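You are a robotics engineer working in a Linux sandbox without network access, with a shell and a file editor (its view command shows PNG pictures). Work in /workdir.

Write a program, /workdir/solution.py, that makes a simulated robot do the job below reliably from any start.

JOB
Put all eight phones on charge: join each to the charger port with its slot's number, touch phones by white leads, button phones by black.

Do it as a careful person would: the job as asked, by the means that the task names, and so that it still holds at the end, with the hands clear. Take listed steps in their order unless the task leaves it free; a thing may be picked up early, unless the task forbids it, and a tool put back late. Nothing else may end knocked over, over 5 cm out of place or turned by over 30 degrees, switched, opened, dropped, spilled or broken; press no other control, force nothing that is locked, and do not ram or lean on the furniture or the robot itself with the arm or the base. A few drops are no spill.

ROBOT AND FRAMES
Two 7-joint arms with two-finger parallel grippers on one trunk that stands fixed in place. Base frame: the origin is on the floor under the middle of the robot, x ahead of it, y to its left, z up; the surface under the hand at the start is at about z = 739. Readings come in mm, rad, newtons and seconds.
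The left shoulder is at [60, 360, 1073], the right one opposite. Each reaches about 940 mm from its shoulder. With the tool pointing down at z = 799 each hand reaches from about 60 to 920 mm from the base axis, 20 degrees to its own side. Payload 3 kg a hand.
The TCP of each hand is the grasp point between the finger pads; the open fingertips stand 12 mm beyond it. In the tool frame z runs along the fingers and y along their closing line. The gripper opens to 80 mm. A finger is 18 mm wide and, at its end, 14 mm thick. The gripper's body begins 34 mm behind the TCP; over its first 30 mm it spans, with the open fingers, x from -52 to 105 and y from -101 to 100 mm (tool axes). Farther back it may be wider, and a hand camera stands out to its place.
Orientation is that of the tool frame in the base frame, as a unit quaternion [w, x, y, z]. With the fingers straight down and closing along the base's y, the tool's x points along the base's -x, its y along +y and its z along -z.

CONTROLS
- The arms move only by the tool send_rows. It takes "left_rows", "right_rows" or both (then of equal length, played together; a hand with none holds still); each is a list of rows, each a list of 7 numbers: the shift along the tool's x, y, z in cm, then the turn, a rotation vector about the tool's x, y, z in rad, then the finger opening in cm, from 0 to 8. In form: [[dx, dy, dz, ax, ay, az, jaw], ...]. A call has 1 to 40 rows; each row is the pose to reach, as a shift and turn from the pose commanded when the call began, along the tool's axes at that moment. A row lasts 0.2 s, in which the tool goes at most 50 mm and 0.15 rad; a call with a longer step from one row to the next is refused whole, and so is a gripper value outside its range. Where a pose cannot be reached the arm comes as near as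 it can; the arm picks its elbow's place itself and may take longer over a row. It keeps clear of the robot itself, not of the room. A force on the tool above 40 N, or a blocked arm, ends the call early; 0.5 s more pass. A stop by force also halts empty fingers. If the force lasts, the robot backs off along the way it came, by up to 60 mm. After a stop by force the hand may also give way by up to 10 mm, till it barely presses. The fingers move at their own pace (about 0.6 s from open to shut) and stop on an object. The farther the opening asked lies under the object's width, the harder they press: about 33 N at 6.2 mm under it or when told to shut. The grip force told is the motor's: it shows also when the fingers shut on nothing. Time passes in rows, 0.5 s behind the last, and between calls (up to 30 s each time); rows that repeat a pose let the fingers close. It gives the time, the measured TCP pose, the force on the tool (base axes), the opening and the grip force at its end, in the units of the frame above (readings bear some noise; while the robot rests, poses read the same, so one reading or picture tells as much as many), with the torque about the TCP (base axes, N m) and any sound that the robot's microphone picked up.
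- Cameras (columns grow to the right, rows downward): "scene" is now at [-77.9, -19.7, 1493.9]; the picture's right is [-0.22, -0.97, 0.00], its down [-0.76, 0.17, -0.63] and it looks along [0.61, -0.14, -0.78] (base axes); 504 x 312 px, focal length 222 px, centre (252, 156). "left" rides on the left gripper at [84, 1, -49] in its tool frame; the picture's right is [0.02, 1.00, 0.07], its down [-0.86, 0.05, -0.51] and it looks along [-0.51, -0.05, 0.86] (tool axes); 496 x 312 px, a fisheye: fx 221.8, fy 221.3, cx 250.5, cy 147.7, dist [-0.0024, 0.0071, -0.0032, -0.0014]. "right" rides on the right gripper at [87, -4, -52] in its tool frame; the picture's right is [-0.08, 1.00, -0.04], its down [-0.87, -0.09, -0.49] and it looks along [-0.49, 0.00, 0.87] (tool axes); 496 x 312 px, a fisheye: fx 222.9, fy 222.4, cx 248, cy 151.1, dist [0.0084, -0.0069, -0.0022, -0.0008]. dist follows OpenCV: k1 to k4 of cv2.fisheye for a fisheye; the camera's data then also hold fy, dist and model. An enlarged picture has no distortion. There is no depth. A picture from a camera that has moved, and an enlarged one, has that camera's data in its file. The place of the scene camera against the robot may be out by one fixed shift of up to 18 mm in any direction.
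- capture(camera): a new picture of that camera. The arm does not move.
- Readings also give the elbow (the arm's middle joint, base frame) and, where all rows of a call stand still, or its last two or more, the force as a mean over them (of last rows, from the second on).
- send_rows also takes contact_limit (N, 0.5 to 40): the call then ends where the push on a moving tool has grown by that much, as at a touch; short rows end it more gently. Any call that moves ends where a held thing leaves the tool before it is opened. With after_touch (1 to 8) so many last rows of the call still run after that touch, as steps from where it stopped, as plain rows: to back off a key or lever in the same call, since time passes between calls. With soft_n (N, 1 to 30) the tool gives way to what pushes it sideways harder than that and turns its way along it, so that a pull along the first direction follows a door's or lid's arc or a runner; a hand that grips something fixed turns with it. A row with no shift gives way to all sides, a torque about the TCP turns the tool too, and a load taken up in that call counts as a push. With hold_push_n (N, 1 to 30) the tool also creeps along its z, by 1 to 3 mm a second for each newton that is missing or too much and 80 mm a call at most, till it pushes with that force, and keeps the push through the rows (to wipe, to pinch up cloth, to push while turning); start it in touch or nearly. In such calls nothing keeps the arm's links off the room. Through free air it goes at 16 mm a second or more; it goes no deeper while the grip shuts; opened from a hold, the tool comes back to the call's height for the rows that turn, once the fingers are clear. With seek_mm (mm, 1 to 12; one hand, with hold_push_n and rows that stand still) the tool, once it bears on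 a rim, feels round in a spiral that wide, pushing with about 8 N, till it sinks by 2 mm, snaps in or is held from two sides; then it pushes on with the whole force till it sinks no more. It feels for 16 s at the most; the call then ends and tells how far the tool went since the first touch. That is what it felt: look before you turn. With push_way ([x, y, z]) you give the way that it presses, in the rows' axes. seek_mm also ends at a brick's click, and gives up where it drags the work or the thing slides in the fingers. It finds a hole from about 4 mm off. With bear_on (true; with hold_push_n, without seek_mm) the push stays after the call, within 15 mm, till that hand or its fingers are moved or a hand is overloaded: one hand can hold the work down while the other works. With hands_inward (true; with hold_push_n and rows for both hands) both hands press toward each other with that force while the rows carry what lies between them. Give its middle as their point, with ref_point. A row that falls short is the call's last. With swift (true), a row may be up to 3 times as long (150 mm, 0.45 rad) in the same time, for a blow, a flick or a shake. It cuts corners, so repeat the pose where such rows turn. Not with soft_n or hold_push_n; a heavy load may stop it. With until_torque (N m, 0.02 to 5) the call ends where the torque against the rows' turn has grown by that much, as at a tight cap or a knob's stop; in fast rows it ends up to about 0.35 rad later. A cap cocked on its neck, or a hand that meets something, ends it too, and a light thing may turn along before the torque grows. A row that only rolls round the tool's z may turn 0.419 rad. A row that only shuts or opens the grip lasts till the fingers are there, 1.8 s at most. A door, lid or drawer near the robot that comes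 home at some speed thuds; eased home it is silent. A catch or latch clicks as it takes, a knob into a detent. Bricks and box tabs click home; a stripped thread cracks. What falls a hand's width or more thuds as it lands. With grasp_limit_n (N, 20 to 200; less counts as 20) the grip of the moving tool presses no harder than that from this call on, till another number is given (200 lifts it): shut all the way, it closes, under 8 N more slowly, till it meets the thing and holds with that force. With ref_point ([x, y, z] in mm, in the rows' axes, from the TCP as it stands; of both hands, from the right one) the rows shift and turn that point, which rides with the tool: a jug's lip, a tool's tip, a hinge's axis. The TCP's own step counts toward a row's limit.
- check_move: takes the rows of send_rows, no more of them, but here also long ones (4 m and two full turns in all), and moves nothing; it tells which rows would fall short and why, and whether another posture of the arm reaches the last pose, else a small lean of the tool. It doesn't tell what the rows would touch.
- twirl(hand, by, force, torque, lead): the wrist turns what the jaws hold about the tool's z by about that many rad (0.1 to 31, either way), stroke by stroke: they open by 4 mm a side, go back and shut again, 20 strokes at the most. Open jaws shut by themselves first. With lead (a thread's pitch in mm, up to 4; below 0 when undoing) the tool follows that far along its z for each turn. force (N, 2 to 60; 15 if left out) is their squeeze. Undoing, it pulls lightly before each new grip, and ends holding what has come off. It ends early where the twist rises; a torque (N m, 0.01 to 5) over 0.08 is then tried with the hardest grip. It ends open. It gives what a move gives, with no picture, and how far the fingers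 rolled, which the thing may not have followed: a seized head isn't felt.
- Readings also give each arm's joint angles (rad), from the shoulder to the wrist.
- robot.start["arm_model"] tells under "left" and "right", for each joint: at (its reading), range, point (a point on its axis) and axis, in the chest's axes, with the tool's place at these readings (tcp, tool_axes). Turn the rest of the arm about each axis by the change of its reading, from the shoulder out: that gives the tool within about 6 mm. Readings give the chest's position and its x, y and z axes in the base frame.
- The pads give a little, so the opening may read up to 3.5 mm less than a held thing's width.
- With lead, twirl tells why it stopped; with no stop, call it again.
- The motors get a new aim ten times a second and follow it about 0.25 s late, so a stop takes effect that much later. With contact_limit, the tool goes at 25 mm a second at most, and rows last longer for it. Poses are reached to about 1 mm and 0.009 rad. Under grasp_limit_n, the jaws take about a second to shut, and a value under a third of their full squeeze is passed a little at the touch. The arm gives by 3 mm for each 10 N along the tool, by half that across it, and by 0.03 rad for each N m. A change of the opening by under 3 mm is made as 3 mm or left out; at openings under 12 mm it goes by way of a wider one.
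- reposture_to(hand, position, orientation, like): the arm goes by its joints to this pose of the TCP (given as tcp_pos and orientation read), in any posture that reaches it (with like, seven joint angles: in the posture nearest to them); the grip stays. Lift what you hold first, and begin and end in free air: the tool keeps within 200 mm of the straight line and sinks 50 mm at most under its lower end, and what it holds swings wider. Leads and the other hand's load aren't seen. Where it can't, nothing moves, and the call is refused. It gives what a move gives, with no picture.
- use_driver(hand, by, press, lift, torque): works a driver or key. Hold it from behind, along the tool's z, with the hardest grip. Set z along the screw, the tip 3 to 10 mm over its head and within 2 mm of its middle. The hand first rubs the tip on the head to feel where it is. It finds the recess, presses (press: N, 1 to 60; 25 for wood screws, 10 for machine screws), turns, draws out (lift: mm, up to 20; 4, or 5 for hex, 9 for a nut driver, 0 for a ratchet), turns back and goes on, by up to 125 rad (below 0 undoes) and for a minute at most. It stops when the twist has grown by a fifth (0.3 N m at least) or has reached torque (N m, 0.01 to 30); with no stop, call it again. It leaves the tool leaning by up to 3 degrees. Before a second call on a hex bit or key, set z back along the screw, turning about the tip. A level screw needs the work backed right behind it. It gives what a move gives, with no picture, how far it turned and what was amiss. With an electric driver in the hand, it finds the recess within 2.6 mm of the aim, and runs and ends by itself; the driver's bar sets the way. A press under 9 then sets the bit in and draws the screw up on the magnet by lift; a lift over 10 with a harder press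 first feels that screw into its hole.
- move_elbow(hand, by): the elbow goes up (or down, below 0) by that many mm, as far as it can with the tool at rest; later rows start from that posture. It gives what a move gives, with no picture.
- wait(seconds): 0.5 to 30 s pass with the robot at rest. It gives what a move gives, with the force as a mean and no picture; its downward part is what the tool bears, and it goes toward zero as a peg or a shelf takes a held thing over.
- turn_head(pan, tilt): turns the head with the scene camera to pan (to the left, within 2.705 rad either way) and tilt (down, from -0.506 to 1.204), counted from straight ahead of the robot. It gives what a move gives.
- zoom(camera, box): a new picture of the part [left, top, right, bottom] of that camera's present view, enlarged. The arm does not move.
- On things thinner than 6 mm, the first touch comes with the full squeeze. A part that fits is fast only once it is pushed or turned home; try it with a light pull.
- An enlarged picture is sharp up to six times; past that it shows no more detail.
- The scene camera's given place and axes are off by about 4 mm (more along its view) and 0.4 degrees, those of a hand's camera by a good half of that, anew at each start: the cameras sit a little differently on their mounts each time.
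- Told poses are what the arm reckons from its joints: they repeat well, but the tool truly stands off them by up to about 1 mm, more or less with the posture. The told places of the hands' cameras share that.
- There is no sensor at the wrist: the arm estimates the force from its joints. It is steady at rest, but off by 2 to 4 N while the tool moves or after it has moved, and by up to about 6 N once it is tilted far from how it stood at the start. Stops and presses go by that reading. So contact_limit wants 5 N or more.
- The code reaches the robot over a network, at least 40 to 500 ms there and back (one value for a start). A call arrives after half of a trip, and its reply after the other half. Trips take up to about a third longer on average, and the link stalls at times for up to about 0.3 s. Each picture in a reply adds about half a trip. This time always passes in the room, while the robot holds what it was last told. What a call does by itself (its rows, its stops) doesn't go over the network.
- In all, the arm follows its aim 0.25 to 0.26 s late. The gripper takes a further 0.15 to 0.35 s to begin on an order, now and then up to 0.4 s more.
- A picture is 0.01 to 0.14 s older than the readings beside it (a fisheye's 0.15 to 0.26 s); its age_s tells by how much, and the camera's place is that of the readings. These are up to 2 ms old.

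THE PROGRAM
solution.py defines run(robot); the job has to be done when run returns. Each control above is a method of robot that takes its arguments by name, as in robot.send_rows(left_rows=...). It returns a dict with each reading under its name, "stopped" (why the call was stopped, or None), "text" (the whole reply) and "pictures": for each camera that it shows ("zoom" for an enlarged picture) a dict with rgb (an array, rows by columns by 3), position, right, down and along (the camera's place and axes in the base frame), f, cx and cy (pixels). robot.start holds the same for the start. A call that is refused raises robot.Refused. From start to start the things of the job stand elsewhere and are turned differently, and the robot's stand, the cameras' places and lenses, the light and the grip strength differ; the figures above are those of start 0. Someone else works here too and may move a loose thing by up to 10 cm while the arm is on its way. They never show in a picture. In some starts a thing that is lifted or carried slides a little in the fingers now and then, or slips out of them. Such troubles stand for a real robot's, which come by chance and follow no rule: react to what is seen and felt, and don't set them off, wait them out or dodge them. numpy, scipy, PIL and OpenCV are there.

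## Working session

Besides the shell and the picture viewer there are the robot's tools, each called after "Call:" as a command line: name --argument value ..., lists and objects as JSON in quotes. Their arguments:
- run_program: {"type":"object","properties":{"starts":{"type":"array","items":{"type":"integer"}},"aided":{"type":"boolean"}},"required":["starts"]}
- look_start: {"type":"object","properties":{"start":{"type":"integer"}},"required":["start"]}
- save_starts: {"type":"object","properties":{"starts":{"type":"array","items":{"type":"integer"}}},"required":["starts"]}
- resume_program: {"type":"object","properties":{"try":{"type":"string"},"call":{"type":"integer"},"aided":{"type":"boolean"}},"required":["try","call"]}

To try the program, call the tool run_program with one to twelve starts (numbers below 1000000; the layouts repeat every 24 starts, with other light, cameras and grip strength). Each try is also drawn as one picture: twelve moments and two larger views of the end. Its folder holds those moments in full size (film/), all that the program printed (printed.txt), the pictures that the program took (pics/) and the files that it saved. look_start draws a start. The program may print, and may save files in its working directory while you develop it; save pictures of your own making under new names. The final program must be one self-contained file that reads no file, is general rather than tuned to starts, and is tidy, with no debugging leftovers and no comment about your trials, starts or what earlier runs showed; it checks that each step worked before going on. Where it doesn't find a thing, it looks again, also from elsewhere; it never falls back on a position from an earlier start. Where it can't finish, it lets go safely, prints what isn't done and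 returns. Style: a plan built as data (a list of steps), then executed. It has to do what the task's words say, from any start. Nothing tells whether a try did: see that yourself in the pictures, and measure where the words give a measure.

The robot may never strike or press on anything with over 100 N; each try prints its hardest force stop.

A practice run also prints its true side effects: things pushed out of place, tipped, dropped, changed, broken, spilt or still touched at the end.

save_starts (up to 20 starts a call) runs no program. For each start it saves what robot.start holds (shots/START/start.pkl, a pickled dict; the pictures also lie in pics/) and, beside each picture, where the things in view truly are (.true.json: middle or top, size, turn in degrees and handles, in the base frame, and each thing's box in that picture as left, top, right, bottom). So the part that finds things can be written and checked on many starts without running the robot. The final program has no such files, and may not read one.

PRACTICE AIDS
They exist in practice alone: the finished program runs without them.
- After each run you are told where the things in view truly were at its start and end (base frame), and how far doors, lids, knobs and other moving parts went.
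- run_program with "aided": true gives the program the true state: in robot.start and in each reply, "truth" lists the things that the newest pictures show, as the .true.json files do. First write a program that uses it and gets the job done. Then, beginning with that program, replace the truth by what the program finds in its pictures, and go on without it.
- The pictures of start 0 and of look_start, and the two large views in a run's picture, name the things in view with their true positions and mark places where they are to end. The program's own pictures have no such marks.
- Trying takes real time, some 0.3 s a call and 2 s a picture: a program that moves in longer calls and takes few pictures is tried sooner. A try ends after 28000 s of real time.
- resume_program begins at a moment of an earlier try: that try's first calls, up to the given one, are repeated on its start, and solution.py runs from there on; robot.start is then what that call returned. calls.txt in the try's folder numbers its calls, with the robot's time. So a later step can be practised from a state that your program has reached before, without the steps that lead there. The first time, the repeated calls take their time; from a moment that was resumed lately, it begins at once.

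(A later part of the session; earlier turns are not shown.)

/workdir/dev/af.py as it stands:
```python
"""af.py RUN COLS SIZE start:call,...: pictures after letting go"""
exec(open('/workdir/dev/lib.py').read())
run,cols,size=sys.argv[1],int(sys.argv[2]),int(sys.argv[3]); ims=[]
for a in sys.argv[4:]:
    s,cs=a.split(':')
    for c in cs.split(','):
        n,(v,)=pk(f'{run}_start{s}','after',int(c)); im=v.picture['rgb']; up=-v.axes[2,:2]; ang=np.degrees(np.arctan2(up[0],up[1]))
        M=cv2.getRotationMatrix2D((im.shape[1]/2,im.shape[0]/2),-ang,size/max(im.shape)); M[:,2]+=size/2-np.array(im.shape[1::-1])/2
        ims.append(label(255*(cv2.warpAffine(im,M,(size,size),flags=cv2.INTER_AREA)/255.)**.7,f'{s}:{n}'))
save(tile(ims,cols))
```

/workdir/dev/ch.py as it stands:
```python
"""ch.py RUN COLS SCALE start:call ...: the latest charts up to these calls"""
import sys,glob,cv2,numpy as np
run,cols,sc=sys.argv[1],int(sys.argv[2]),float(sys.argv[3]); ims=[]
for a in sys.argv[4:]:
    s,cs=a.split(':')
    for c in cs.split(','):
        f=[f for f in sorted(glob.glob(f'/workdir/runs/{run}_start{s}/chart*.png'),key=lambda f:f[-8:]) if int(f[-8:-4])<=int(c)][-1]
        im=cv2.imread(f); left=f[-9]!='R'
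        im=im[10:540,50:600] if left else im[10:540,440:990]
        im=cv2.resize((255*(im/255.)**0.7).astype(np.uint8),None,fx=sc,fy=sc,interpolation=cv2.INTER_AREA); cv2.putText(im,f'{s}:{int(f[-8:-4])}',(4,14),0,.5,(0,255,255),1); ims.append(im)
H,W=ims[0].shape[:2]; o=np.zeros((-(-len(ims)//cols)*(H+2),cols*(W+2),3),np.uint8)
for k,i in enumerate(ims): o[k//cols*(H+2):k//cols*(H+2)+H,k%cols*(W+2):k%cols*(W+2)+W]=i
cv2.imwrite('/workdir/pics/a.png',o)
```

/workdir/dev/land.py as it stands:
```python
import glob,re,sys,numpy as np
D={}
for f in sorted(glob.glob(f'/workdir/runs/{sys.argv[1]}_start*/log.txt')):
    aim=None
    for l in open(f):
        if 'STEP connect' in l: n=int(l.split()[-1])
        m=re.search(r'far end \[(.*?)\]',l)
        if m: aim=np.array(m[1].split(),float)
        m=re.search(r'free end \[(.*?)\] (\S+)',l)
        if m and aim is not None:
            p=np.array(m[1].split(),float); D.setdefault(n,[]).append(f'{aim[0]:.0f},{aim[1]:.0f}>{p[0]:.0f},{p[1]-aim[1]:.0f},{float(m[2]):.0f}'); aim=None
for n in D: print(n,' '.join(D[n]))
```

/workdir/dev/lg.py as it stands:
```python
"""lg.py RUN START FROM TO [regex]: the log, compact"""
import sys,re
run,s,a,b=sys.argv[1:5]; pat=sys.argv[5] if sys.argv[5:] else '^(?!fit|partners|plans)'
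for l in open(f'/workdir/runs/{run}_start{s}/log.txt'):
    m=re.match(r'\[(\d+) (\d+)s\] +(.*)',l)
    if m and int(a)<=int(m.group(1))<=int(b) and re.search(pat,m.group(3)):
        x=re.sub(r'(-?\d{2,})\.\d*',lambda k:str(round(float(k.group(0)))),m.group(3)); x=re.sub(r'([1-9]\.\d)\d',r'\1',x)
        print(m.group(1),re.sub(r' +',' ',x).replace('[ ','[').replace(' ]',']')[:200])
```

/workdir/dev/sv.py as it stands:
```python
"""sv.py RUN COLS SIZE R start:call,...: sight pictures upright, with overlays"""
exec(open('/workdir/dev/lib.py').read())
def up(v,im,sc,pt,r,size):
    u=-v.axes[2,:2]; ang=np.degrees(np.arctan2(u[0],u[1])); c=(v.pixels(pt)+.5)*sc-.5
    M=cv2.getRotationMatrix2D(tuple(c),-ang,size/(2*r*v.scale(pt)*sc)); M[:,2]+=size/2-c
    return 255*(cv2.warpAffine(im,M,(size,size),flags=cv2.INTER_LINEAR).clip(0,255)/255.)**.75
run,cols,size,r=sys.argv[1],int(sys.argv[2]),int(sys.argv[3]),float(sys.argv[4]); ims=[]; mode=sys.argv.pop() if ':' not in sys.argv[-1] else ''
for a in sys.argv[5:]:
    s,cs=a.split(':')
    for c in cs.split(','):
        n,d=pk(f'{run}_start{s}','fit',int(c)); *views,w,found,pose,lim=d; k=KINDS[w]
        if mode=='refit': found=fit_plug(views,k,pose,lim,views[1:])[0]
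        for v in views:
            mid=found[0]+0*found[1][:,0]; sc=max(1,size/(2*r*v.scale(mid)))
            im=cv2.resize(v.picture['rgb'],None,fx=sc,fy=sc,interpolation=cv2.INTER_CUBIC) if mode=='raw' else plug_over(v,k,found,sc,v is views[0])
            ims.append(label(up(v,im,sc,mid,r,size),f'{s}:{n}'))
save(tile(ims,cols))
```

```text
       [[ 1.55,  2.68,  0.  ],
        [ 0.  ,  3.1 ,  0.  ]],

       [[ 0.  ,  3.1 ,  0.  ],
        [-1.55,  2.68,  0.  ]],

       [[-1.55,  2.68,  0.  ],
        [-2.68,  1.55,  0.  ]],

       [[-2.68,  1.55,  0.  ],
        [-3.1 ,  0.  ,  0.  ]],

       [[-3.1 ,  0.  ,  0.  ],
        [-2.68, -1.55,  0.  ]],

       [[-2.68, -1.55,  0.  ],
        [-1.55, -2.68,  0.  ]],

       [[-1.55, -2.68,  0.  ],
        [-0.  , -3.1 ,  0.  ]],

       [[-0.  , -3.1 ,  0.  ],
        [ 1.55, -2.68,  0.  ]],

       [[ 1.55, -2.68,  0.  ],
        [ 2.68, -1.55,  0.  ]],

       [[ 2.68, -1.55,  0.  ],
        [ 3.1 ,  0.  ,  0.  ]]])), colour='black', place=array([-105.75,   67.95,    3.47]), yaw=np.float64(1.7530709624452663), likeness=np.float64(0.958673950230551), pitch=np.float64(0.09259138153612412), roll=np.float64(-0.051790936550713096))

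start 23: the program crashed; ended at 622 s after 447 calls; force stops 0; side effects: none; picture: runs/025_start23/film.png
truly, at the start (base frame, mm): charging lead middle [517.0, 122.0, 747.0]; charger plug middle [553.0, 22.0, 750.0], turned -145.0 degrees; phone plug middle [594.0, 39.0, 749.0], turned -149.0 degrees; charging lead middle [772.0, 116.0, 747.0]; charger plug middle [759.0, 6.0, 750.0], turned -176.0 degrees; phone plug middle [801.0, 10.0, 749.0], turned -176.0 degrees; charging lead middle [618.0, -493.0, 747.0]; charger plug middle [587.0, -387.0, 750.0], turned 5.0 degrees; phone plug middle [629.0, -384.0, 749.0], turned 5.0 degrees; charging lead middle [749.0, -495.0, 747.0]; charger plug middle [763.0, -385.0, 750.0], turned -18.0 degrees; phone plug middle [803.0, -400.0, 749.0], turned -18.0 degrees; charging lead middle [456.0, 98.0, 751.0]; charger plug middle [420.0, -4.0, 750.0], turned 170.0 degrees; phone plug middle [461.0, -14.0, 750.0], turned 170.0 degrees; charging lead middle [432.0, 179.0, 748.0]
truly, at the end (base frame, mm): charging lead middle [517.0, 122.0, 747.0]; charger plug middle [553.0, 22.0, 750.0], turned -145.0 degrees; phone plug middle [594.0, 39.0, 749.0], turned -149.0 degrees; charging lead middle [772.0, 116.0, 747.0]; charger plug middle [759.0, 6.0, 750.0], turned -176.0 degrees; phone plug middle [801.0, 10.0, 749.0], turned -176.0 degrees; charging lead middle [618.0, -493.0, 747.0]; charger plug middle [587.0, -387.0, 750.0], turned 5.0 degrees; charging lead middle [749.0, -495.0, 747.0]; charging lead middle [599.0, -287.0, 849.0]; charger plug middle [537.0, -270.0, 787.0], turned -87.0 degrees; phone plug middle [630.0, -292.0, 882.0], turned 93.0 degrees; charging lead middle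 [580.0, -256.0, 855.0]; charger plug middle [535.0, -240.0, 787.0], turned -86.0 degrees; phone plug middle [625.0, -203.0, 881.0], turned 94.0 degrees; charging lead middle [393.0, -443.0, 747.0]
Traceback (most recent call last):
  File "solution.py", line 1989, in run
    getattr(job, name)(*arguments)
    ~~~~~~~~~~~~~~~~~~^^^^^^^^^^^^
  File "solution.py", line 1946, in connect
    self.plug_charger(number)
    ~~~~~~~~~~~~~~~~~^^^^^^^^
  File "solution.py", line 1904, in plug_charger
    if self.lay_ready(chart, crossings):
       ~~~~~~~~~~~~~~^^^^^^^^^^^^^^^^^^
  File "solution.py", line 1876, in lay_ready
    return self.move_lead(
           ~~~~~~~~~~~~~~^
  File "solution.py", line 1819, in move_lead
    self.laid = None if way.drags or snags(hold) else place
                                     ~~~~~^^^^^^
  File "solution.py", line 1795, in snags
    return hold.snags(crossings[hold.plug])
                      ~~~~~~~~~^^^^^^^^^^^
KeyError: Plug(kind=Kind(width=16, thick=9, pin_width=12, pin_thick=4.5, pin_round=0, pin=9, rim=array([[[ 2.8,  6.6,  0. ],
        [ 2.8,  0. ,  0. ]],

       [[ 2.8,  0. ,  0. ],
        [ 2.8, -6.6,  0. ]],

       [[ 2.8, -6.6,  0. ],
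        [ 0. , -6.6,  0. ]],

       [[ 0. , -6.6,  0. ],
        [-2.8, -6.6,  0. ]],

       [[-2.8, -6.6,  0. ],
        [-2.8,  0. ,  0. ]],

       [[-2.8,  0. ,  0. ],
        [-2.8,  6.6,  0. ]],

       [[-2.8,  6.6,  0. ],
        [ 0. ,  6.6,  0. ]],

       [[ 0. ,  6.6,  0. ],
        [ 2.8,  6.6,  0. ]],

       [[ 3.5,  7.3,  0. ],
        [ 3.5,  0. ,  0. ]],

       [[ 3.5,  0. ,  0. ],
        [ 3.5, -7.3,  0. ]],

       [[ 3.5, -7.3,  0. ],
        [ 0. , -7.3,  0. ]],

       [[ 0. , -7.3,  0. ],
        [-3.5, -7.3,  0. ]],

       [[-3.5, -7.3,  0. ],
        [-3.5,  0. ,  0. ]],

       [[-3.5,  0. ,  0. ],
        [-3.5,  7.3,  0. ]],

       [[-3.5,  7.3,  0. ],
        [ 0. ,  7.3,  0. ]],

       [[ 0. ,  7.3,  0. ],
        [ 3.5,  7.3,  0. ]]])), colour='black', place=array([ -66.37, -223.76,    2.73]), yaw=np.float64(1.4747730940335142), likeness=np.float64(0.9718837648223354), pitch=np.float64(-0.022383581382527273), roll=np.float64(0.09336580370547953))

start 2: the program crashed; ended at 675 s after 468 calls; force stops 0; side effects: none; picture: runs/025_start2/film.png
truly, at the start (base frame, mm): charging lead middle [497.0, 367.0, 745.0]; charger plug middle [460.0, 262.0, 747.0], turned 171.0 degrees; phone plug middle [501.0, 257.0, 747.0], turned 171.0 degrees; charging lead middle [619.0, 374.0, 745.0]; charger plug middle [572.0, 273.0, 747.0], turned 166.0 degrees; phone plug middle [613.0, 265.0, 747.0], turned 166.0 degrees; charging lead middle [529.0, -320.0, 745.0]; charger plug middle [520.0, -210.0, 747.0], turned -6.0 degrees; phone plug middle [562.0, -216.0, 747.0], turned -6.0 degrees; charging lead middle [765.0, -154.0, 745.0]; charger plug middle [707.0, -66.0, 747.0], turned 33.0 degrees; phone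 plug middle [743.0, -44.0, 747.0], turned 33.0 degrees; charging lead middle [311.0, 308.0, 745.0]; charger plug middle [299.0, 198.0, 747.0], turned -175.0 degrees; phone plug middle [341.0, 199.0, 748.0], turned -175.0 degrees; charging lead middle [376.0, 310.0, 745.0]
truly, at the end (base frame, mm): charging lead middle [497.0, 367.0, 745.0]; charger plug middle [460.0, 262.0, 747.0], turned 171.0 degrees; phone plug middle [501.0, 257.0, 747.0], turned 171.0 degrees; charging lead middle [619.0, 374.0, 745.0]; charger plug middle [572.0, 273.0, 747.0], turned 166.0 degrees; phone plug middle [613.0, 265.0, 747.0], turned 166.0 degrees; charging lead middle [529.0, -320.0, 745.0]; charger plug middle [520.0, -210.0, 747.0], turned -6.0 degrees; charging lead middle [765.0, -154.0, 745.0]; phone plug middle [743.0, -44.0, 747.0], turned 33.0 degrees; charging lead middle [406.0, 102.0, 760.0]; charger plug middle [375.0, 134.0, 751.0], turned 10.0 degrees; phone plug middle [404.0, -24.0, 749.0], turned 1.0 degrees; charging lead middle [395.0, 97.0, 759.0]; charger plug middle [356.0, 134.0, 748.0], turned 7.0 degrees; phone plug middle [388.0, -31.0, 749.0], turned 1.0 degrees
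ngs):
       ~~~~~~~~~~~~~~^^^^^^^^^^^^^^^^^^
  File "solution.py", line 1876, in lay_ready
    return self.move_lead(
           ~~~~~~~~~~~~~~^
        chart, crossings, lambda hold: (way for spot in best for way in laying_out(hold, side, spot))) is not None
        ^^^^^^^^^^^^^^^^^^^^^^^^^^^^^^^^^^^^^^^^^^^^^^^^^^^^^^^^^^^^^^^^^^^^^^^^^^^^^^^^^^^^^^^^^^^^^^
  File "solution.py", line 1819, in move_lead
    self.laid = None if way.drags or snags(hold) else place
                                     ~~~~~^^^^^^
  File "solution.py", line 1795, in snags
    return hold.snags(crossings[hold.plug])
                      ~~~~~~~~~^^^^^^^^^^^
KeyError: Plug(kind=Kind(width=9.5, thick=9, pin_width=3.3, pin_thick=3.3, pin_round=1.65, pin=14, rim=array([[[ 2.2 ,  0.  ,  0.  ],
        [ 1.91,  1.1 ,  0.  ]],

       [[ 1.91,  1.1 ,  0.  ],
        [ 1.1 ,  1.91,  0.  ]],

       [[ 1.1 ,  1.91,  0.  ],
        [ 0.  ,  2.2 ,  0.  ]],

       [[ 0.  ,  2.2 ,  0.  ],
        [-1.1 ,  1.91,  0.  ]],

       [[-1.1 ,  1.91,  0.  ],
        [-1.91,  1.1 ,  0.  ]],

       [[-1.91,  1.1 ,  0.  ],
        [-2.2 ,  0.  ,  0.  ]],

       [[-2.2 ,  0.  ,  0.  ],
        [-1.91, -1.1 ,  0.  ]],

       [[-1.91, -1.1 ,  0.  ],
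        [-1.1 , -1.91,  0.  ]],

       [[-1.1 , -1.91,  0.  ],
        [-0.  , -2.2 ,  0.  ]],

       [[-0.  , -2.2 ,  0.  ],
        [ 1.1 , -1.91,  0.  ]],

       [[ 1.1 , -1.91,  0.  ],
        [ 1.91, -1.1 ,  0.  ]],

       [[ 1.91, -1.1 ,  0.  ],
        [ 2.2 ,  0.  ,  0.  ]],

       [[ 3.1 ,  0.  ,  0.  ],
        [ 2.68,  1.55,  0.  ]],

       [[ 2.68,  1.55,  0.  ],
        [ 1.55,  2.68,  0.  ]],

       [[ 1.55,  2.68,  0.  ],
        [ 0.  ,  3.1 ,  0.  ]],

       [[ 0.  ,  3.1 ,  0.  ],
        [-1.55,  2.68,  0.  ]],

       [[-1.55,  2.68,  0.  ],
        [-2.68,  1.55,  0.  ]],

       [[-2.68,  1.55,  0.  ],
        [-3.1 ,  0.  ,  0.  ]],

       [[-3.1 ,  0.  ,  0.  ],
        [-2.68, -1.55,  0.  ]],

       [[-2.68, -1.55,  0.  ],
        [-1.55, -2.68,  0.  ]],

       [[-1.55, -2.68,  0.  ],
        [-0.  , -3.1 ,  0.  ]],

       [[-0.  , -3.1 ,  0.  ],
        [ 1.55, -2.68,  0.  ]],

       [[ 1.55, -2.68,  0.  ],
        [ 2.68, -1.55,  0.  ]],

       [[ 2.68, -1.55,  0.  ],
        [ 3.1 ,  0.  ,  0.  ]]])), colour='black', place=array([-85.77, 361.24,   4.  ]), yaw=np.float64(1.2973416213145759), likeness=np.float64(0.9549088019705962), pitch=np.float64(-0.004759363684268214), roll=np.float64(-1.4937883624752362))

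start 8: the program crashed; ended at 899 s after 664 calls; force stops 0; side effects: none; picture: runs/025_start8/film.png
truly, at the start (base frame, mm): charging lead middle [523.0, 267.0, 747.0]; charger plug middle [487.0, 162.0, 750.0], turned 172.0 degrees; phone plug middle [529.0, 158.0, 749.0], turned 172.0 degrees; charging lead middle [704.0, 299.0, 747.0]; charger plug middle [642.0, 212.0, 750.0], turned 147.0 degrees; phone plug middle [678.0, 190.0, 749.0], turned 147.0 degrees; charging lead middle [546.0, -364.0, 747.0]; charger plug middle [498.0, -265.0, 750.0], turned 15.0 degrees; phone plug middle [539.0, -255.0, 749.0], turned 15.0 degrees; charging lead middle [747.0, -250.0, 750.0]; charger plug middle [694.0, -165.0, 750.0], turned 39.0 degrees; phone plug middle [727.0, -140.0, 749.0], turned 39.0 degrees; charging lead middle [284.0, 187.0, 746.0]; charger plug middle [320.0, 82.0, 750.0], turned -150.0 degrees; phone plug middle [357.0, 101.0, 750.0], turned -150.0 degrees; charging lead middle [358.0, 274.0, 748.0]
truly, at the end (base frame, mm): charging lead middle [523.0, 267.0, 747.0]; charger plug middle [487.0, 162.0, 750.0], turned 172.0 degrees; phone plug middle [529.0, 158.0, 749.0], turned 172.0 degrees; charging lead middle [704.0, 299.0, 747.0]; charger plug middle [642.0, 212.0, 750.0], turned 147.0 degrees; phone plug middle [678.0, 190.0, 749.0], turned 147.0 degrees; charging lead middle [546.0, -364.0, 747.0]; charger plug middle [498.0, -265.0, 750.0], turned 15.0 degrees; phone plug middle [539.0, -255.0, 749.0], turned 15.0 degrees; charging lead middle [747.0, -250.0, 750.0]; charger plug middle [694.0, -165.0, 750.0], turned 39.0 degrees; phone plug middle [727.0, -140.0, 749.0], turned 39.0 degrees;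 charging lead middle [500.0, -195.0, 857.0]; charger plug middle [464.0, -147.0, 788.0], turned -90.0 degrees; phone plug middle [556.0, -172.0, 882.0], turned 91.0 degrees; charging lead middle [504.0, -124.0, 841.0]
Traceback (most recent call last):
  File "solution.py", line 1989, in run
    getattr(job, name)(*arguments)
    ~~~~~~~~~~~~~~~~~~^^^^^^^^^^^^
  File "solution.py", line 1946, in connect
    self.plug_charger(number)
    ~~~~~~~~~~~~~~~~~^^^^^^^^
  File "solution.py", line 1904, in plug_charger
    if self.lay_ready(chart, crossings):
       ~~~~~~~~~~~~~~^^^^^^^^^^^^^^^^^^
  File "solution.py", line 1876, in lay_ready
    return self.move_lead(
           ~~~~~~~~~~~~~~^
  File "solution.py", line 1819, in move_lead
    self.laid = None if way.drags or snags(hold) else place
                                     ~~~~~^^^^^^
  File "solution.py", line 1795, in snags
    return hold.snags(crossings[hold.plug])
                      ~~~~~~~~~^^^^^^^^^^^
KeyError: Plug(kind=Kind(width=16, thick=9, pin_width=12, pin_thick=4.5, pin_round=0, pin=9, rim=array([[[ 2.8,  6.6,  0. ],
        [ 2.8,  0. ,  0. ]],

       [[ 2.8,  0. ,  0. ],
        [ 2.8, -6.6,  0. ]],

       [[ 2.8, -6.6,  0. ],
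        [ 0. , -6.6,  0. ]],

       [[ 0. , -6.6,  0. ],
        [-2.8, -6.6,  0. ]],

       [[-2.8, -6.6,  0. ],
        [-2.8,  0. ,  0. ]],

       [[-2.8,  0. ,  0. ],
        [-2.8,  6.6,  0. ]],

       [[-2.8,  6.6,  0. ],
        [ 0. ,  6.6,  0. ]],

       [[ 0. ,  6.6,  0. ],
        [ 2.8,  6.6,  0. ]],

       [[ 3.5,  7.3,  0. ],
        [ 3.5,  0. ,  0. ]],

       [[ 3.5,  0. ,  0. ],
        [ 3.5, -7.3,  0. ]],

       [[ 3.5, -7.3,  0. ],
        [ 0. , -7.3,  0. ]],

       [[ 0. , -7.3,  0. ],
        [-3.5, -7.3,  0. ]],

       [[-3.5, -7.3,  0. ],
        [-3.5,  0. ,  0. ]],

       [[-3.5,  0. ,  0. ],
        [-3.5,  7.3,  0. ]],

       [[-3.5,  7.3,  0. ],
        [ 0. ,  7.3,  0. ]],

       [[ 0. ,  7.3,  0. ],
        [ 3.5,  7.3,  0. ]]])), colour='black', place=array([-149.87, -226.74,    5.55]), yaw=np.float64(1.8894704168123173), likeness=np.float64(0.9694615033289827), pitch=np.float64(0.057854380750522294), roll=np.float64(-0.003364445329158472))
```

```bash
cd /workdir && python dev/sum.py 025; for s in 14 15 16 17 18 19 20 21 22 23 2 8; do echo "== $s"; python dev/lg.py 025 $s 0 9999 'CROSSED|STOPPED|NOROOM|ASKEW|SETBACK' | cut -c1-110 | head -8; done
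```

```text
2 (645s): #8@39 C UNPLUG@140+ HEARD@147+ !148:END FORCE@157+ C !279:END mm !368:MET ms
8 (874s): #8@39 C P #7@208 C UNPLUG@302+ HEARD@310+ !311:END FORCE@319+ C !437:END ROLLED@473 C r P #6@614 m
14 (557s): #8@34 C UNPLUG@144 HEARD@151+ !152:END FORCE@161 C P #7@331 m
15 (99s): #8@39 m
16 (252s): #8@30 C UNPLUG@147 HEARD@153 !154:END STOPPED@163 m
17 (902s): #8@39 r !276:NOGO HEARD@329 r C7 P #7@551 REFUSED@576+ SHORT@581+ m
18 (810s): #8@34 C2 P #7@217 C UNPLUG@324 HEARD@331 !332:END FORCE@340 C P #6@505 REFUSED@526+ m
19 (545s): #8@39 REFUSED@87 C P #7@209 C UNPLUG@312 HEARD@319 !320:END FORCE@328 m !365:HOLD m
20 (536s): #8@39 REFUSED@101+ SHORT@104+ !104:STOP m !206:STOP HEARD@259 m !291:MET m
21 (483s): #8@39 C UNPLUG@157+ HEARD@163+ !164:END FORCE@173 C !308:END STOPPED@317 REFUSED@345+ m
22 (437s): #8@39 r C UNPLUG@158 HEARD@166 !167:END FORCE@176 C s
23 (596s): #8@34 r C r P #7@202 m C r P #6@396 m
== 14
144 NOROOM 0
152 SETBACK the lead's free end could not be taken
== 15
53 CROSSED [-126 276 7.2] 313 345
53 CROSSED [-97 170 7.1] 227 258
== 16
41 CROSSED [7.1 185 3.9] 249 251
154 SETBACK the lead's free end could not be taken
163 STOPPED send_rows stopped in row 4 (right hand): the force on the tool passed its limit at 65 N (the readi
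179 CROSSED [7.3 184 5.1] 248 251
== 17
276 SETBACK the plug does not go in
574 CROSSED [-104 -301 4.7] 215 216
574 CROSSED [-14 -218 6.0] 47 144
== 18
46 CROSSED [-139 217 6.7] 326 363
46 CROSSED [-112 118 5.5] 95 203
324 NOROOM 0
332 SETBACK the lead's free end could not be taken
525 CROSSED [-50 -217 4.7] 184 187
== 19
312 NOROOM 0
320 SETBACK the lead's free end could not be taken
365 SETBACK the fingers do not hold what they should
== 20
53 CROSSED [-66 202 4.8] 226 255
104 SETBACK the hand was stopped with the lead
122 CROSSED [-66 203 6.0] 226 254
206 SETBACK the hand was stopped with the lead
243 NOROOM 0
291 SETBACK the fingers met something above the bench
316 NOROOM 0
330 CROSSED [-53 -210 4.6] 280 287
== 21
164 SETBACK the lead's free end could not be taken
308 SETBACK the lead's free end could not be taken
317 STOPPED send_rows stopped in row 4 (right hand): the force on the tool passed its limit at 67 N (the readi
332 CROSSED [-86 158 3.5] 321 343
332 NOROOM 0
== 22
158 NOROOM 0
167 SETBACK the lead's free end could not be taken
194 CROSSED [-82 151 6.5] 108 353
== 23
46 CROSSED [-27 236 6.6] 89 102
== 2
140 NOROOM 0
148 SETBACK the lead's free end could not be taken
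271 NOROOM 0
279 SETBACK the lead's free end could not be taken
303 CROSSED [-90 141 3.4] 302 348
303 NOROOM 0
316 CROSSED [-110 -200 6.5] 203 209
368 SETBACK the fingers met something above the bench
== 8
302 NOROOM 0
311 SETBACK the lead's free end could not be taken
428 NOROOM 0
437 SETBACK the lead's free end could not be taken
634 CROSSED [-149 -226 7.7] 353 355
634 CROSSED [-108 -82 6.1] 168 199
```

```bash
cd /workdir && python dev/ch.py 025 4 0.6 14:144 16:147 18:324 19:312 21:157 22:158 2:140 8:302; python dev/land.py 025; python dev/lg.py 025 14 90 150 'SEATED|free end|front|far end|route'; python dev/lg.py 025 16 147 165
```

```text
8 -80,95>-51,-143,111 -110,43>-113,-7,123 -80,95>-82,-28,106 -95,43>-82,-50,99 -80,95>-72,-51,105 -80,95>-54,-121,113 -110,69>-44,-144,-67 -80,95>-42,-169,-73 -110,69>-105,0,98 -80,95>-92,-22,105 -80,69>-66,-53,112
7 -80,125>-42,-169,83 -80,125>-64,-38,91 -80,125>-48,-124,105 -80,125>-81,-47,110 -80,125>-49,-129,114 -80,125>-50,-137,108 -80,125>-71,-0,99
112 SEATED 16 (0, 0) 9.1 11 [-0.04 0.1 -9.1]
144 free end [-51 -48 4.5] 111 off [29 -143 4.5]
144 front 9.5 [-51 -48 4.5] 111 [(6, -2), (7, -2), (8, -2), (8, -2), (9, -3)]
147 identify black 9.5 0.89 is 9.5 0.47 0.56 [53 -267 5.2] [74 5.8 -6.6]
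147 plugs [(16, -125, -163, 91, -27, 0.97), (16, 12, -257, 75, 1, 0.97), (9.5, -83, -164, 90, 1, 0.97), (9.5, 53, -267, 74, -7, 0.89)]
147 UNPLUG
152 closed right None 4.0 29 [0.66 1.4 2.1]
153 HEARD send_rows pop
154 SETBACK the lead's free end could not be taken
154 PUT DOWN right 4.0 [-85 150 0.]
163 STOPPED send_rows stopped in row 4 (right hand): the force on the tool passed its limit at 65 N (the readings are from after the stop); the commanded pose is now the measured one
```

View /workdir/pics/a.png

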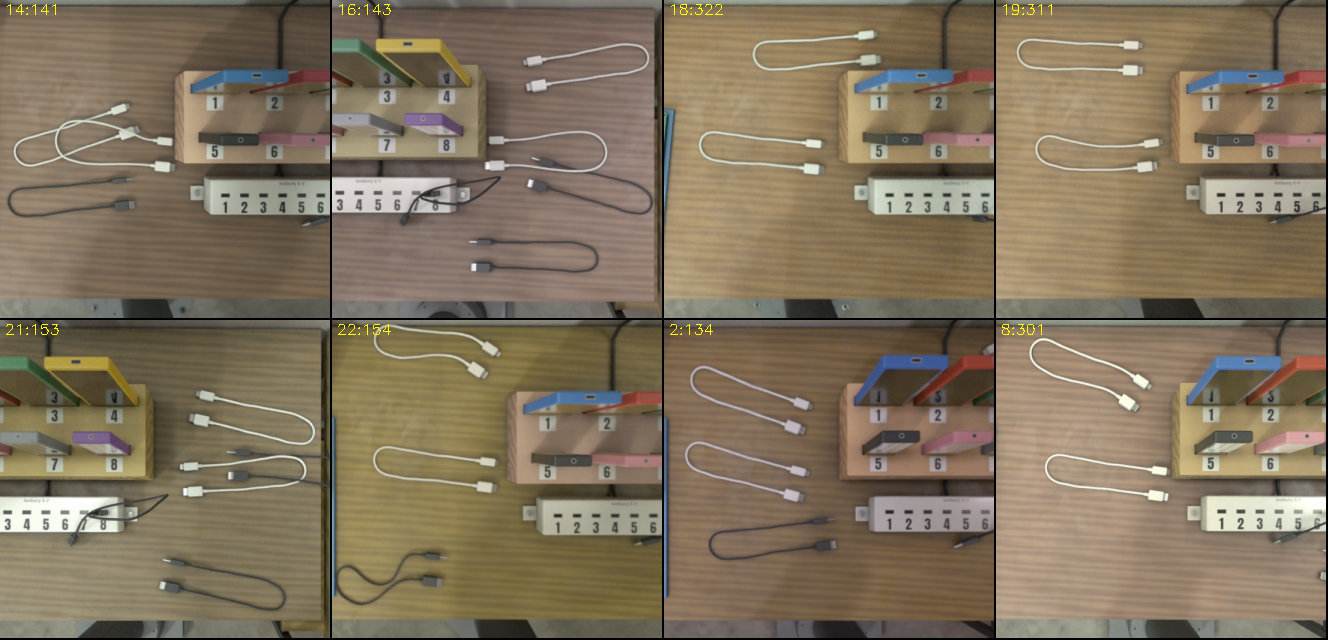

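```bash
cd /workdir && python dev/af.py 023 4 330 6:1595 2:1374 4:705 0:130,290,520 4:130 0:200; python dev/lg.py 023 6 1585 1600; python dev/lg.py 023 4 660 706 'SEATED|STOP'; sed -n 108,135p runs/025_start14/calls.txt | cut -c1-100
```

```text
1585 push 6.2 [-2.8 -0.02 20] 15
1586 push 8.9 [-3.8 1.6 20] 15
1586 SEATED 16 (0, 0) 8.9 22 [0.45 -0.48 -8.9]
1595 STOPPED reposture_to stopped (right hand): the force on the tool passed its limit at 52 N (the readings are from after the stop); the commanded pose is now the measured one
1595 SETBACK the right arm met something on its way
1595 setback the right arm met something on its way
1595 STEP connect 2
1596 HEARD reposture_to pop
674 SEATED 16 (0, 0) 8.7 15 [-0.11 -0.28 -8.7]
705 STOPPED send_rows stopped in row 1 (left hand): the force on the tool passed its limit at 40 N (the readings are from after the stop); the commanded pose is now the measured one
108 170.4 s send_rows
109 172.2 s send_rows
110 173.4 s send_rows
111 174.6 s send_rows
112 175.8 s send_rows
113 176.8 s send_rows
114 180.1 s reposture_to
115 182.7 s reposture_to
116 184.2 s send_rows
117 185.8 s send_rows
118 187.5 s send_rows
119 188.7 s send_rows
120 190.4 s send_rows
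121 192.7 s send_rows
122 194.7 s reposture_to
123 197.9 s reposture_to
124 201.0 s reposture_to
125 201.4 s zoom
126 201.8 s zoom
127 202.3 s zoom
128 202.7 s zoom
129 203.1 s zoom
130 206.0 s zoom
131 206.8 s zoom
132 208.1 s zoom
133 209.1 s zoom
134 210.0 s zoom
135 210.8 s zoom
```

View /workdir/pics/a.png

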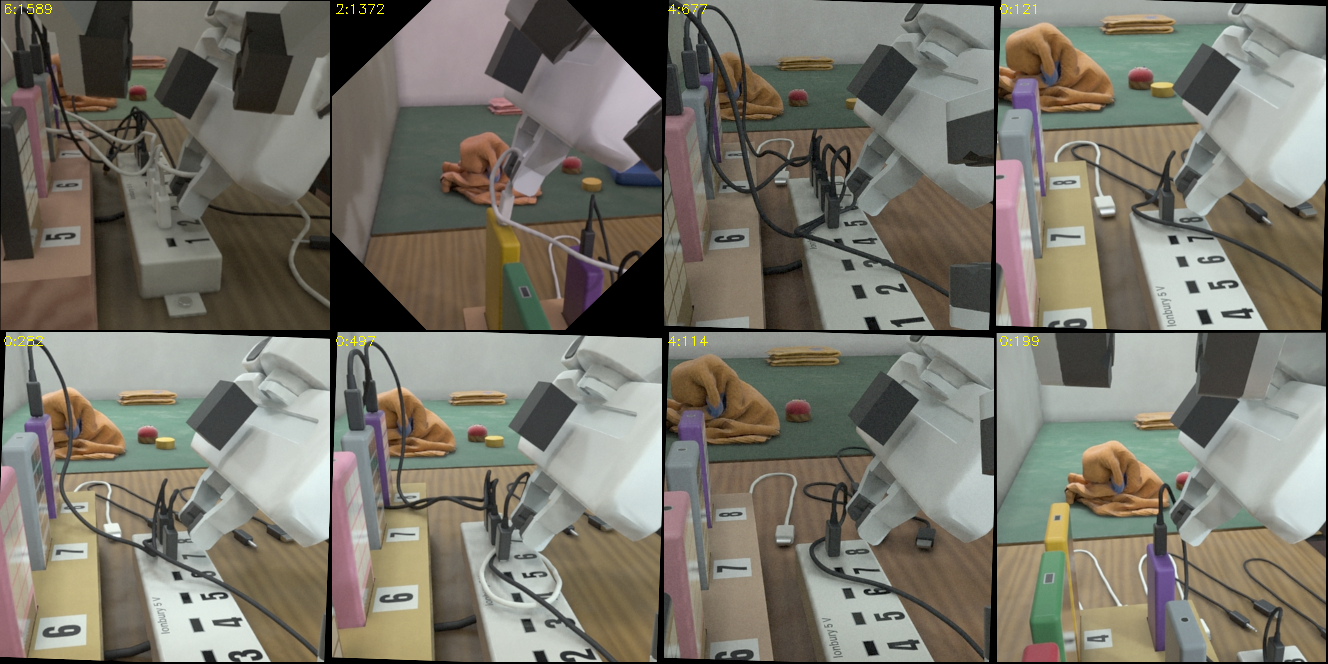

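```bash
cd /workdir && python dev/lg.py 025 17 60 175 'fit 1|fit 9|probe|no snap|closed|ROLLED|lies' | cut -c1-110; python dev/lg.py 025 17 570 600 'REFUSED|from|SHORT|reach|route|edge'; python dev/lg.py 025 20 53 110 'REFUSED|from|SHORT|reach|route|edge';python dev/lg.py 025 19 80 90 'REFUSED|from|SHORT|reach|route|edge'; python dev/lg.py 025 18 520 540 'REFUSED|from|SHORT|reach|route|edge'; python dev/sv.py 025 6 220 26 17:105,108,125,150 14:104,107 8:195,198 18:110
```

```text
61 lies black 16 0.98 is 16 0.45 0.24 [-151 148 4.2] [-79 -4.3 -1.3]
66 closed left 16 15 44 [0.08 -0.31 0.2]
87 closed right 16 15 44 [2.4 3.1 2.]
112 fit 111 16 0.46 [1.5 -0.19 0.75] [-0. -6.0 0.47]
112 fit 111 16 0.46 [1.5 -0.2 0.74] [0. -6.0 0.47]
116 fit 115 16 0.50 [0.15 -0.32 -0.14] [-0. 0.4 -0.15]
119 probe (0, 0) 0.76 [-0.32 3.8 14] [0.26 -0.25 -0.76]
122 fit 121 16 0.56 [0.09 -0.41 -0.11] [-0. -0.56 0.44]
122 fit 121 16 0.56 [0.09 -0.41 -0.11] [0. -0.56 0.44]
122 no snap, sunk 0.77 0.86 [0.09 -0.19 -0.86]
125 fit 124 16 0.48 [0.88 0.81 0.07] [0. 0.36 -0.27]
125 fit 124 16 0.48 [0.88 0.81 0.07] [0. 0.37 -0.27]
128 fit 127 16 0.47 [-0.42 0.1 -0.18] [0. -2.3 -0.29]
134 probe (0, 0) 1.0 [1.6 2.7 14] [-0.23 0.11 -1.0]
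137 fit 136 16 0.57 [0.75 -0.45 0.31] [0. 2.3 -0.15]
137 fit 136 16 0.57 [0.75 -0.45 0.32] [0. 2.3 -0.15]
137 no snap, sunk 0.98 1.7 [0.09 0.45 -1.7]
140 fit 139 16 0.49 [-0.27 0.47 0.2] [0. 0.25 0.08]
140 fit 139 16 0.49 [-0.27 0.47 0.2] [0. 0.25 0.08]
143 fit 142 16 0.49 [0.08 -0.11 0.03] [-0. -0.09 -0.17]
149 probe (0, 0) 1.8 [-0.65 3.4 10] [-0.54 -0.07 -1.8]
160 fit 159 16 0.57 [-0.16 0.39 -0.41] [0. -0.15 -0.85]
160 fit 159 16 0.57 [-0.16 0.39 -0.41] [0. -0.15 -0.85]
160 no snap, sunk 2.0 1.8 [-0.21 0.32 -1.8]
163 fit 162 16 0.52 [-0.12 -0.02 -0.] [0. -2.2 0.04]
163 fit 162 16 0.52 [-0.12 -0.02 -0.01] [-0. -2.2 0.03]
166 fit 165 16 0.50 [-0.09 -0.25 0.29] [0. 0.19 -0.07]
172 probe (1.3, 0) 1.4 [2.1 2.6 12] [1.3 -0.72 -1.4]
576 REFUSED reposture_to it found no way there; nothing moved
576 from right [1.0 -1.2 -0.43 2.7 -0.63 1.3 -0.88] to [1.5 -1.1 -1.5 3.0 -1.4 1.1 -0.55] [-144 -116 112]
576 edge_over 19 [135 19] [-0.18 0.57 0.32 0. 0.38 -0.55 -0.18]
580 REFUSED reposture_to it found no way there; nothing moved
580 from right [-1.1 0.16 1.7 2.4 -0.19 1.8 -1.2] to [-1.6 0.98 1.6 3.0 -1.4 0.99 -0.57] [-144 -116 112]
580 edge_over 18 [35 18] [-0.14 -0.4 0.24 0. 0.28 -0.39 -0.14]
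581 SHORT clock: 800
582 REFUSED reposture_to it found no way there; nothing moved
582 from right [-1.7 0.66 1.9 2.9 -0.91 0.86 -0.8] to [-1.6 0.98 1.6 3.0 -1.4 0.99 -0.57] [-144 -116 112]
582 edge_over 18 [23 18] [-0.14 -0.4 0.24 0. 0.28 -0.39 -0.14]
583 SHORT clock: 801
584 REFUSED reposture_to it found no way there; nothing moved
584 from right [-1.7 0.66 1.9 3. -0.92 0.85 -0.79] to [-1.6 0.98 1.6 3.0 -1.4 0.99 -0.57] [-144 -116 112]
584 edge_over 18 [23 18] [-0.14 -0.4 0.24 0. 0.28 -0.39 -0.14]
585 SHORT clock: 802
586 REFUSED reposture_to it found no way there; nothing moved
586 from right [-1.7 0.66 1.9 3. -0.92 0.85 -0.79] to [-1.6 0.98 1.6 3.0 -1.4 0.99 -0.57] [-144 -116 112]
586 edge_over 18 [23 18] [-0.14 -0.4 0.24 0. 0.28 -0.39 -0.14]
587 SHORT clock: 803
588 REFUSED reposture_to it found no way there; nothing moved
588 from right [-1.7 0.66 1.9 3. -0.92 0.85 -0.79] to [-1.6 0.98 1.6 3.0 -1.4 0.99 -0.57] [-144 -116 112]
588 edge_over 18 [23 18] [-0.14 -0.4 0.24 0. 0.28 -0.39 -0.14]
589 SHORT clock: 804
590 REFUSED reposture_to it found no way there; nothing moved
590 from right [-1.7 0.66 1.9 3. -0.92 0.85 -0.79] to [-1.6 1.4 1.5 3.0 -1.5 1.4 -0.54] [-144 -116 112]
590 edge_over 18 [23 18] [-0.15 -0.84 0.36 0.01 0.46 -0.81 -0.17]
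591 SHORT clock: 806
592 REFUSED reposture_to it found no way there; nothing moved
592 from right [-1.7 0.66 1.9 3. -0.92 0.85 -0.79] to [-1.6 1.4 1.5 3.0 -1.5 1.4 -0.54] [-144 -116 112]
592 edge_over 18 [23 18] [-0.15 -0.84 0.36 0.01 0.46 -0.81 -0.17]
593 SHORT clock: 807
594 REFUSED reposture_to it found no way there; nothing moved
594 from right [-1.7 0.66 1.9 3. -0.92 0.85 -0.79] to [-1.6 1.4 1.5 3.0 -1.5 1.4 -0.54] [-144 -116 112]
594 edge_over 18 [23 18] [-0.15 -0.84 0.36 0.01 0.46 -0.81 -0.17]
595 SHORT clock: 808
596 REFUSED reposture_to it found no way there; nothing moved
596 from right [-1.7 0.66 1.9 3. -0.92 0.85 -0.79] to [-1.6 1.4 1.5 3.0 -1.5 1.4 -0.54] [-144 -116 112]
596 edge_over 18 [23 18] [-0.15 -0.84 0.36 0.01 0.46 -0.81 -0.17]
597 SHORT clock: 809
598 REFUSED reposture_to it found no way there; nothing moved
598 from right [-1.7 0.66 1.9 3. -0.92 0.85 -0.79] to [-1.6 1.4 1.5 3.0 -1.5 1.4 -0.54] [-144 -116 112]
598 edge_over 18 [23 18] [-0.15 -0.84 0.36 0.01 0.46 -0.81 -0.17]
599 SHORT clock: 810
600 REFUSED reposture_to it found no way there; nothing moved
600 from right [-1.7 0.66 1.9 3. -0.92 0.85 -0.79] to [-1.6 1.2 1.5 3.0 -1.5 1.2 -0.54] [-144 -116 112]
600 edge_over 18 [23 18] [-0.15 -0.64 0.31 0.01 0.38 -0.62 -0.16]
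56 reach left black 16 [-132 80 5.5] -81 hold -2.0 0 -0.10 to [-98 155 452]
101 REFUSED reposture_to it found no way there; nothing moved
101 from right [1.8 -1.1 -1.3 2.8 -1.5 1.1 1.2] to [1.7 -1.1 -1.5 2.9 -2.0 1.2 1.7] [-27 -75 159]
104 SHORT clock: 159
87 REFUSED reposture_to it found no way there; nothing moved
87 from left [-1.2 1.1 1.9 2.4 0.27 0.82 -0.49] to [-1.2 0.94 1.1 2.2 0.98 2.3 0.] [-110 394 433]
87 edge_over 50 [50 70] [-0.17 0.49 0.2 0.06 -0.17 -0.36 0.27]
526 REFUSED reposture_to it found no way there; nothing moved
526 from right [-0.18 -0.31 0.17 2.2 -0.16 1.2 -1.4] to [1.2 -0.9 -1.5 2.8 -1.3 0.93 -0.28] [-146 -181 112]
526 edge_over 43 [155 64] [-1.3 0.74 1.7 0.12 1.4 -0.63 -0.94]
528 reach right black 16 [-146 -181 5.] 73 hold 11 3.1 0 to [-115 199 12]
540 REFUSED reposture_to it found no way there; nothing moved
540 from right [-0.15 -0.16 0.24 3. 0.13 0.3 -1.1] to [1.2 -0.9 -1.5 2.8 -1.3 0.93 -0.28] [-146 -181 112]Traceback (most recent call last):
  File "/workdir/dev/sv.py", line 11, in <module>
    n,d=pk(f'{run}_start{s}','fit',int(c)); *views,w,found,pose,lim=d; k=KINDS[w]
        ~~^^^^^^^^^^^^^^^^^^^^^^^^^^^^^^^^
  File "<string>", line 86, in pk
ValueError: max() iterable argument is empty
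```

View /workdir/pics/a.png

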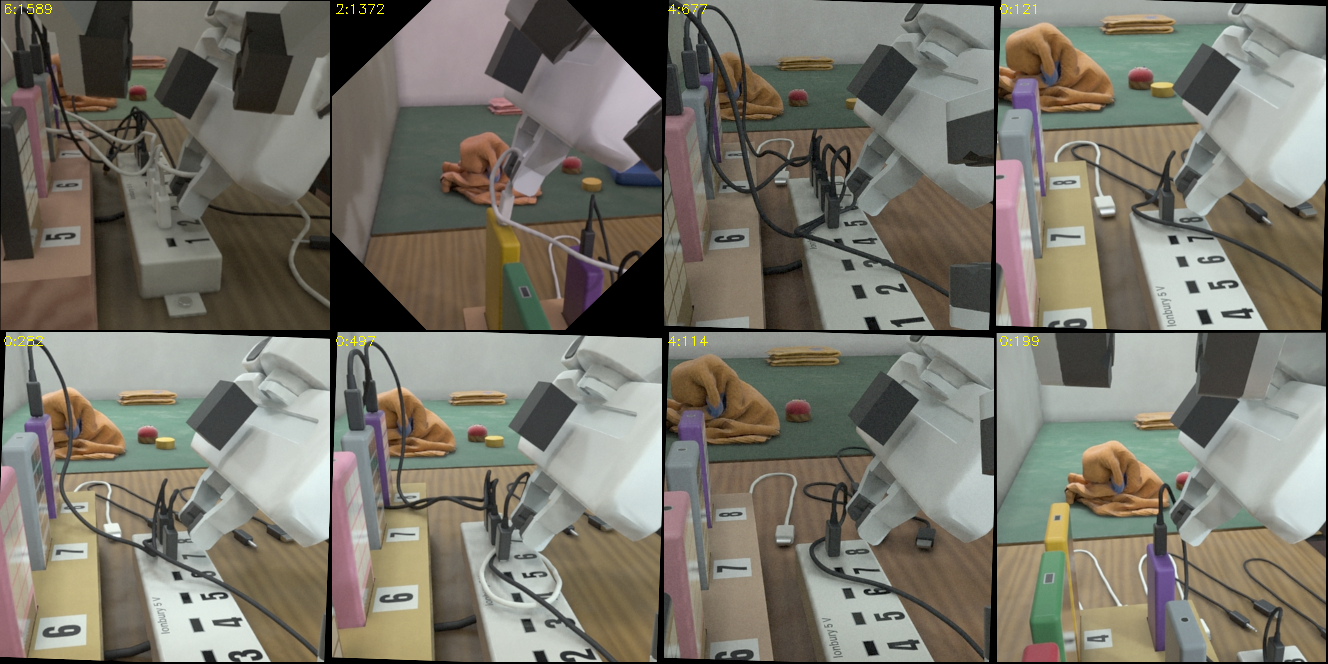

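```bash
cd /workdir && python dev/sv.py 025 6 220 26 17:116,122,160,460 8:198 18:116; python dev/lg.py 025 17 175 551 'probe|SEATED|closed' | cut -c1-80;  python dev/lg.py 025 18 100 150 'probe|SEATED|push' | cut -c1-80
```

```text
195 probe (-1.3, 0) 0.83 [1.1 4.0 14] [-0.77 0.15 -0.83]
210 probe (0, 1.2) 0.98 [1.3 3.2 14] [0.32 1.0 -0.98]
225 probe (0, -1.2) 1.1 [2.1 4.7 14] [0.57 -1.2 -1.1]
240 probe (2.6, 0) 1.7 [1.3 3.4 11] [2.2 -0.22 -1.7]
263 probe (-2.6, 0) 1.5 [-0.02 3.8 11] [-2.4 -0.35 -1.5]
315 closed left 16 15 44 [0.61 -1.2 0.3]
333 closed right 16 15 44 [1.4 3.3 0.3]
362 probe (0, 0) 0.01 [-0.87 3.0 16] [0.16 0.62 -0.01]
377 probe (0, 0) 1.2 [0.61 1.4 13] [0.33 -0.61 -1.2]
399 probe (0, 0) 0.57 [0.43 3.0 16] [0.25 -0.08 -0.57]
414 probe (1.3, 0) 0.54 [1.7 3.5 16] [1.4 -0.14 -0.54]
429 probe (-1.3, 0) 0.45 [0.23 4.4 15] [-0.72 0.1 -0.45]
444 probe (0, 1.2) 0.34 [-0.25 0.72 16] [-0.3 0.75 -0.34]
459 probe (0, -1.2) 3.0 [0.47 2.2 8.] [-0.69 -1.6 -3.0]
462 SEATED 16 (0, -1.2) 9.0 14 [-0.46 -2.1 -9.0]
496 closed left 9.5 8.5 44 [-0.27 0.42 -0.6]
510 closed right 9.5 8.6 44 [1.9 2.2 3.]
535 probe (0, 0) 4.8 [-0.8 1.3 3.6] [-0.31 -0.8 -4.8]
541 SEATED 9.5 (0, 0) 15 16 [0.38 -1.4 -15]
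107 probe (0, 0) -0.95 [-2.1 3.5 14] [-0.33 0.18 0.95]
122 probe (0, 0) 3.2 [-0.31 -1.1 3.8] [-0.46 -0.55 -3.2]
123 push 4.6 [0.33 -1.6 6.8] 16
124 push 6.3 [-0.47 -3.0 8.7] 16
125 push 7.5 [0.24 -0.48 12] 16
126 push 9.4 [1.2 -0.11 16] 16
126 SEATED 16 (0, 0) 9.4 16 [-0.11 -0.41 -9.4]
```

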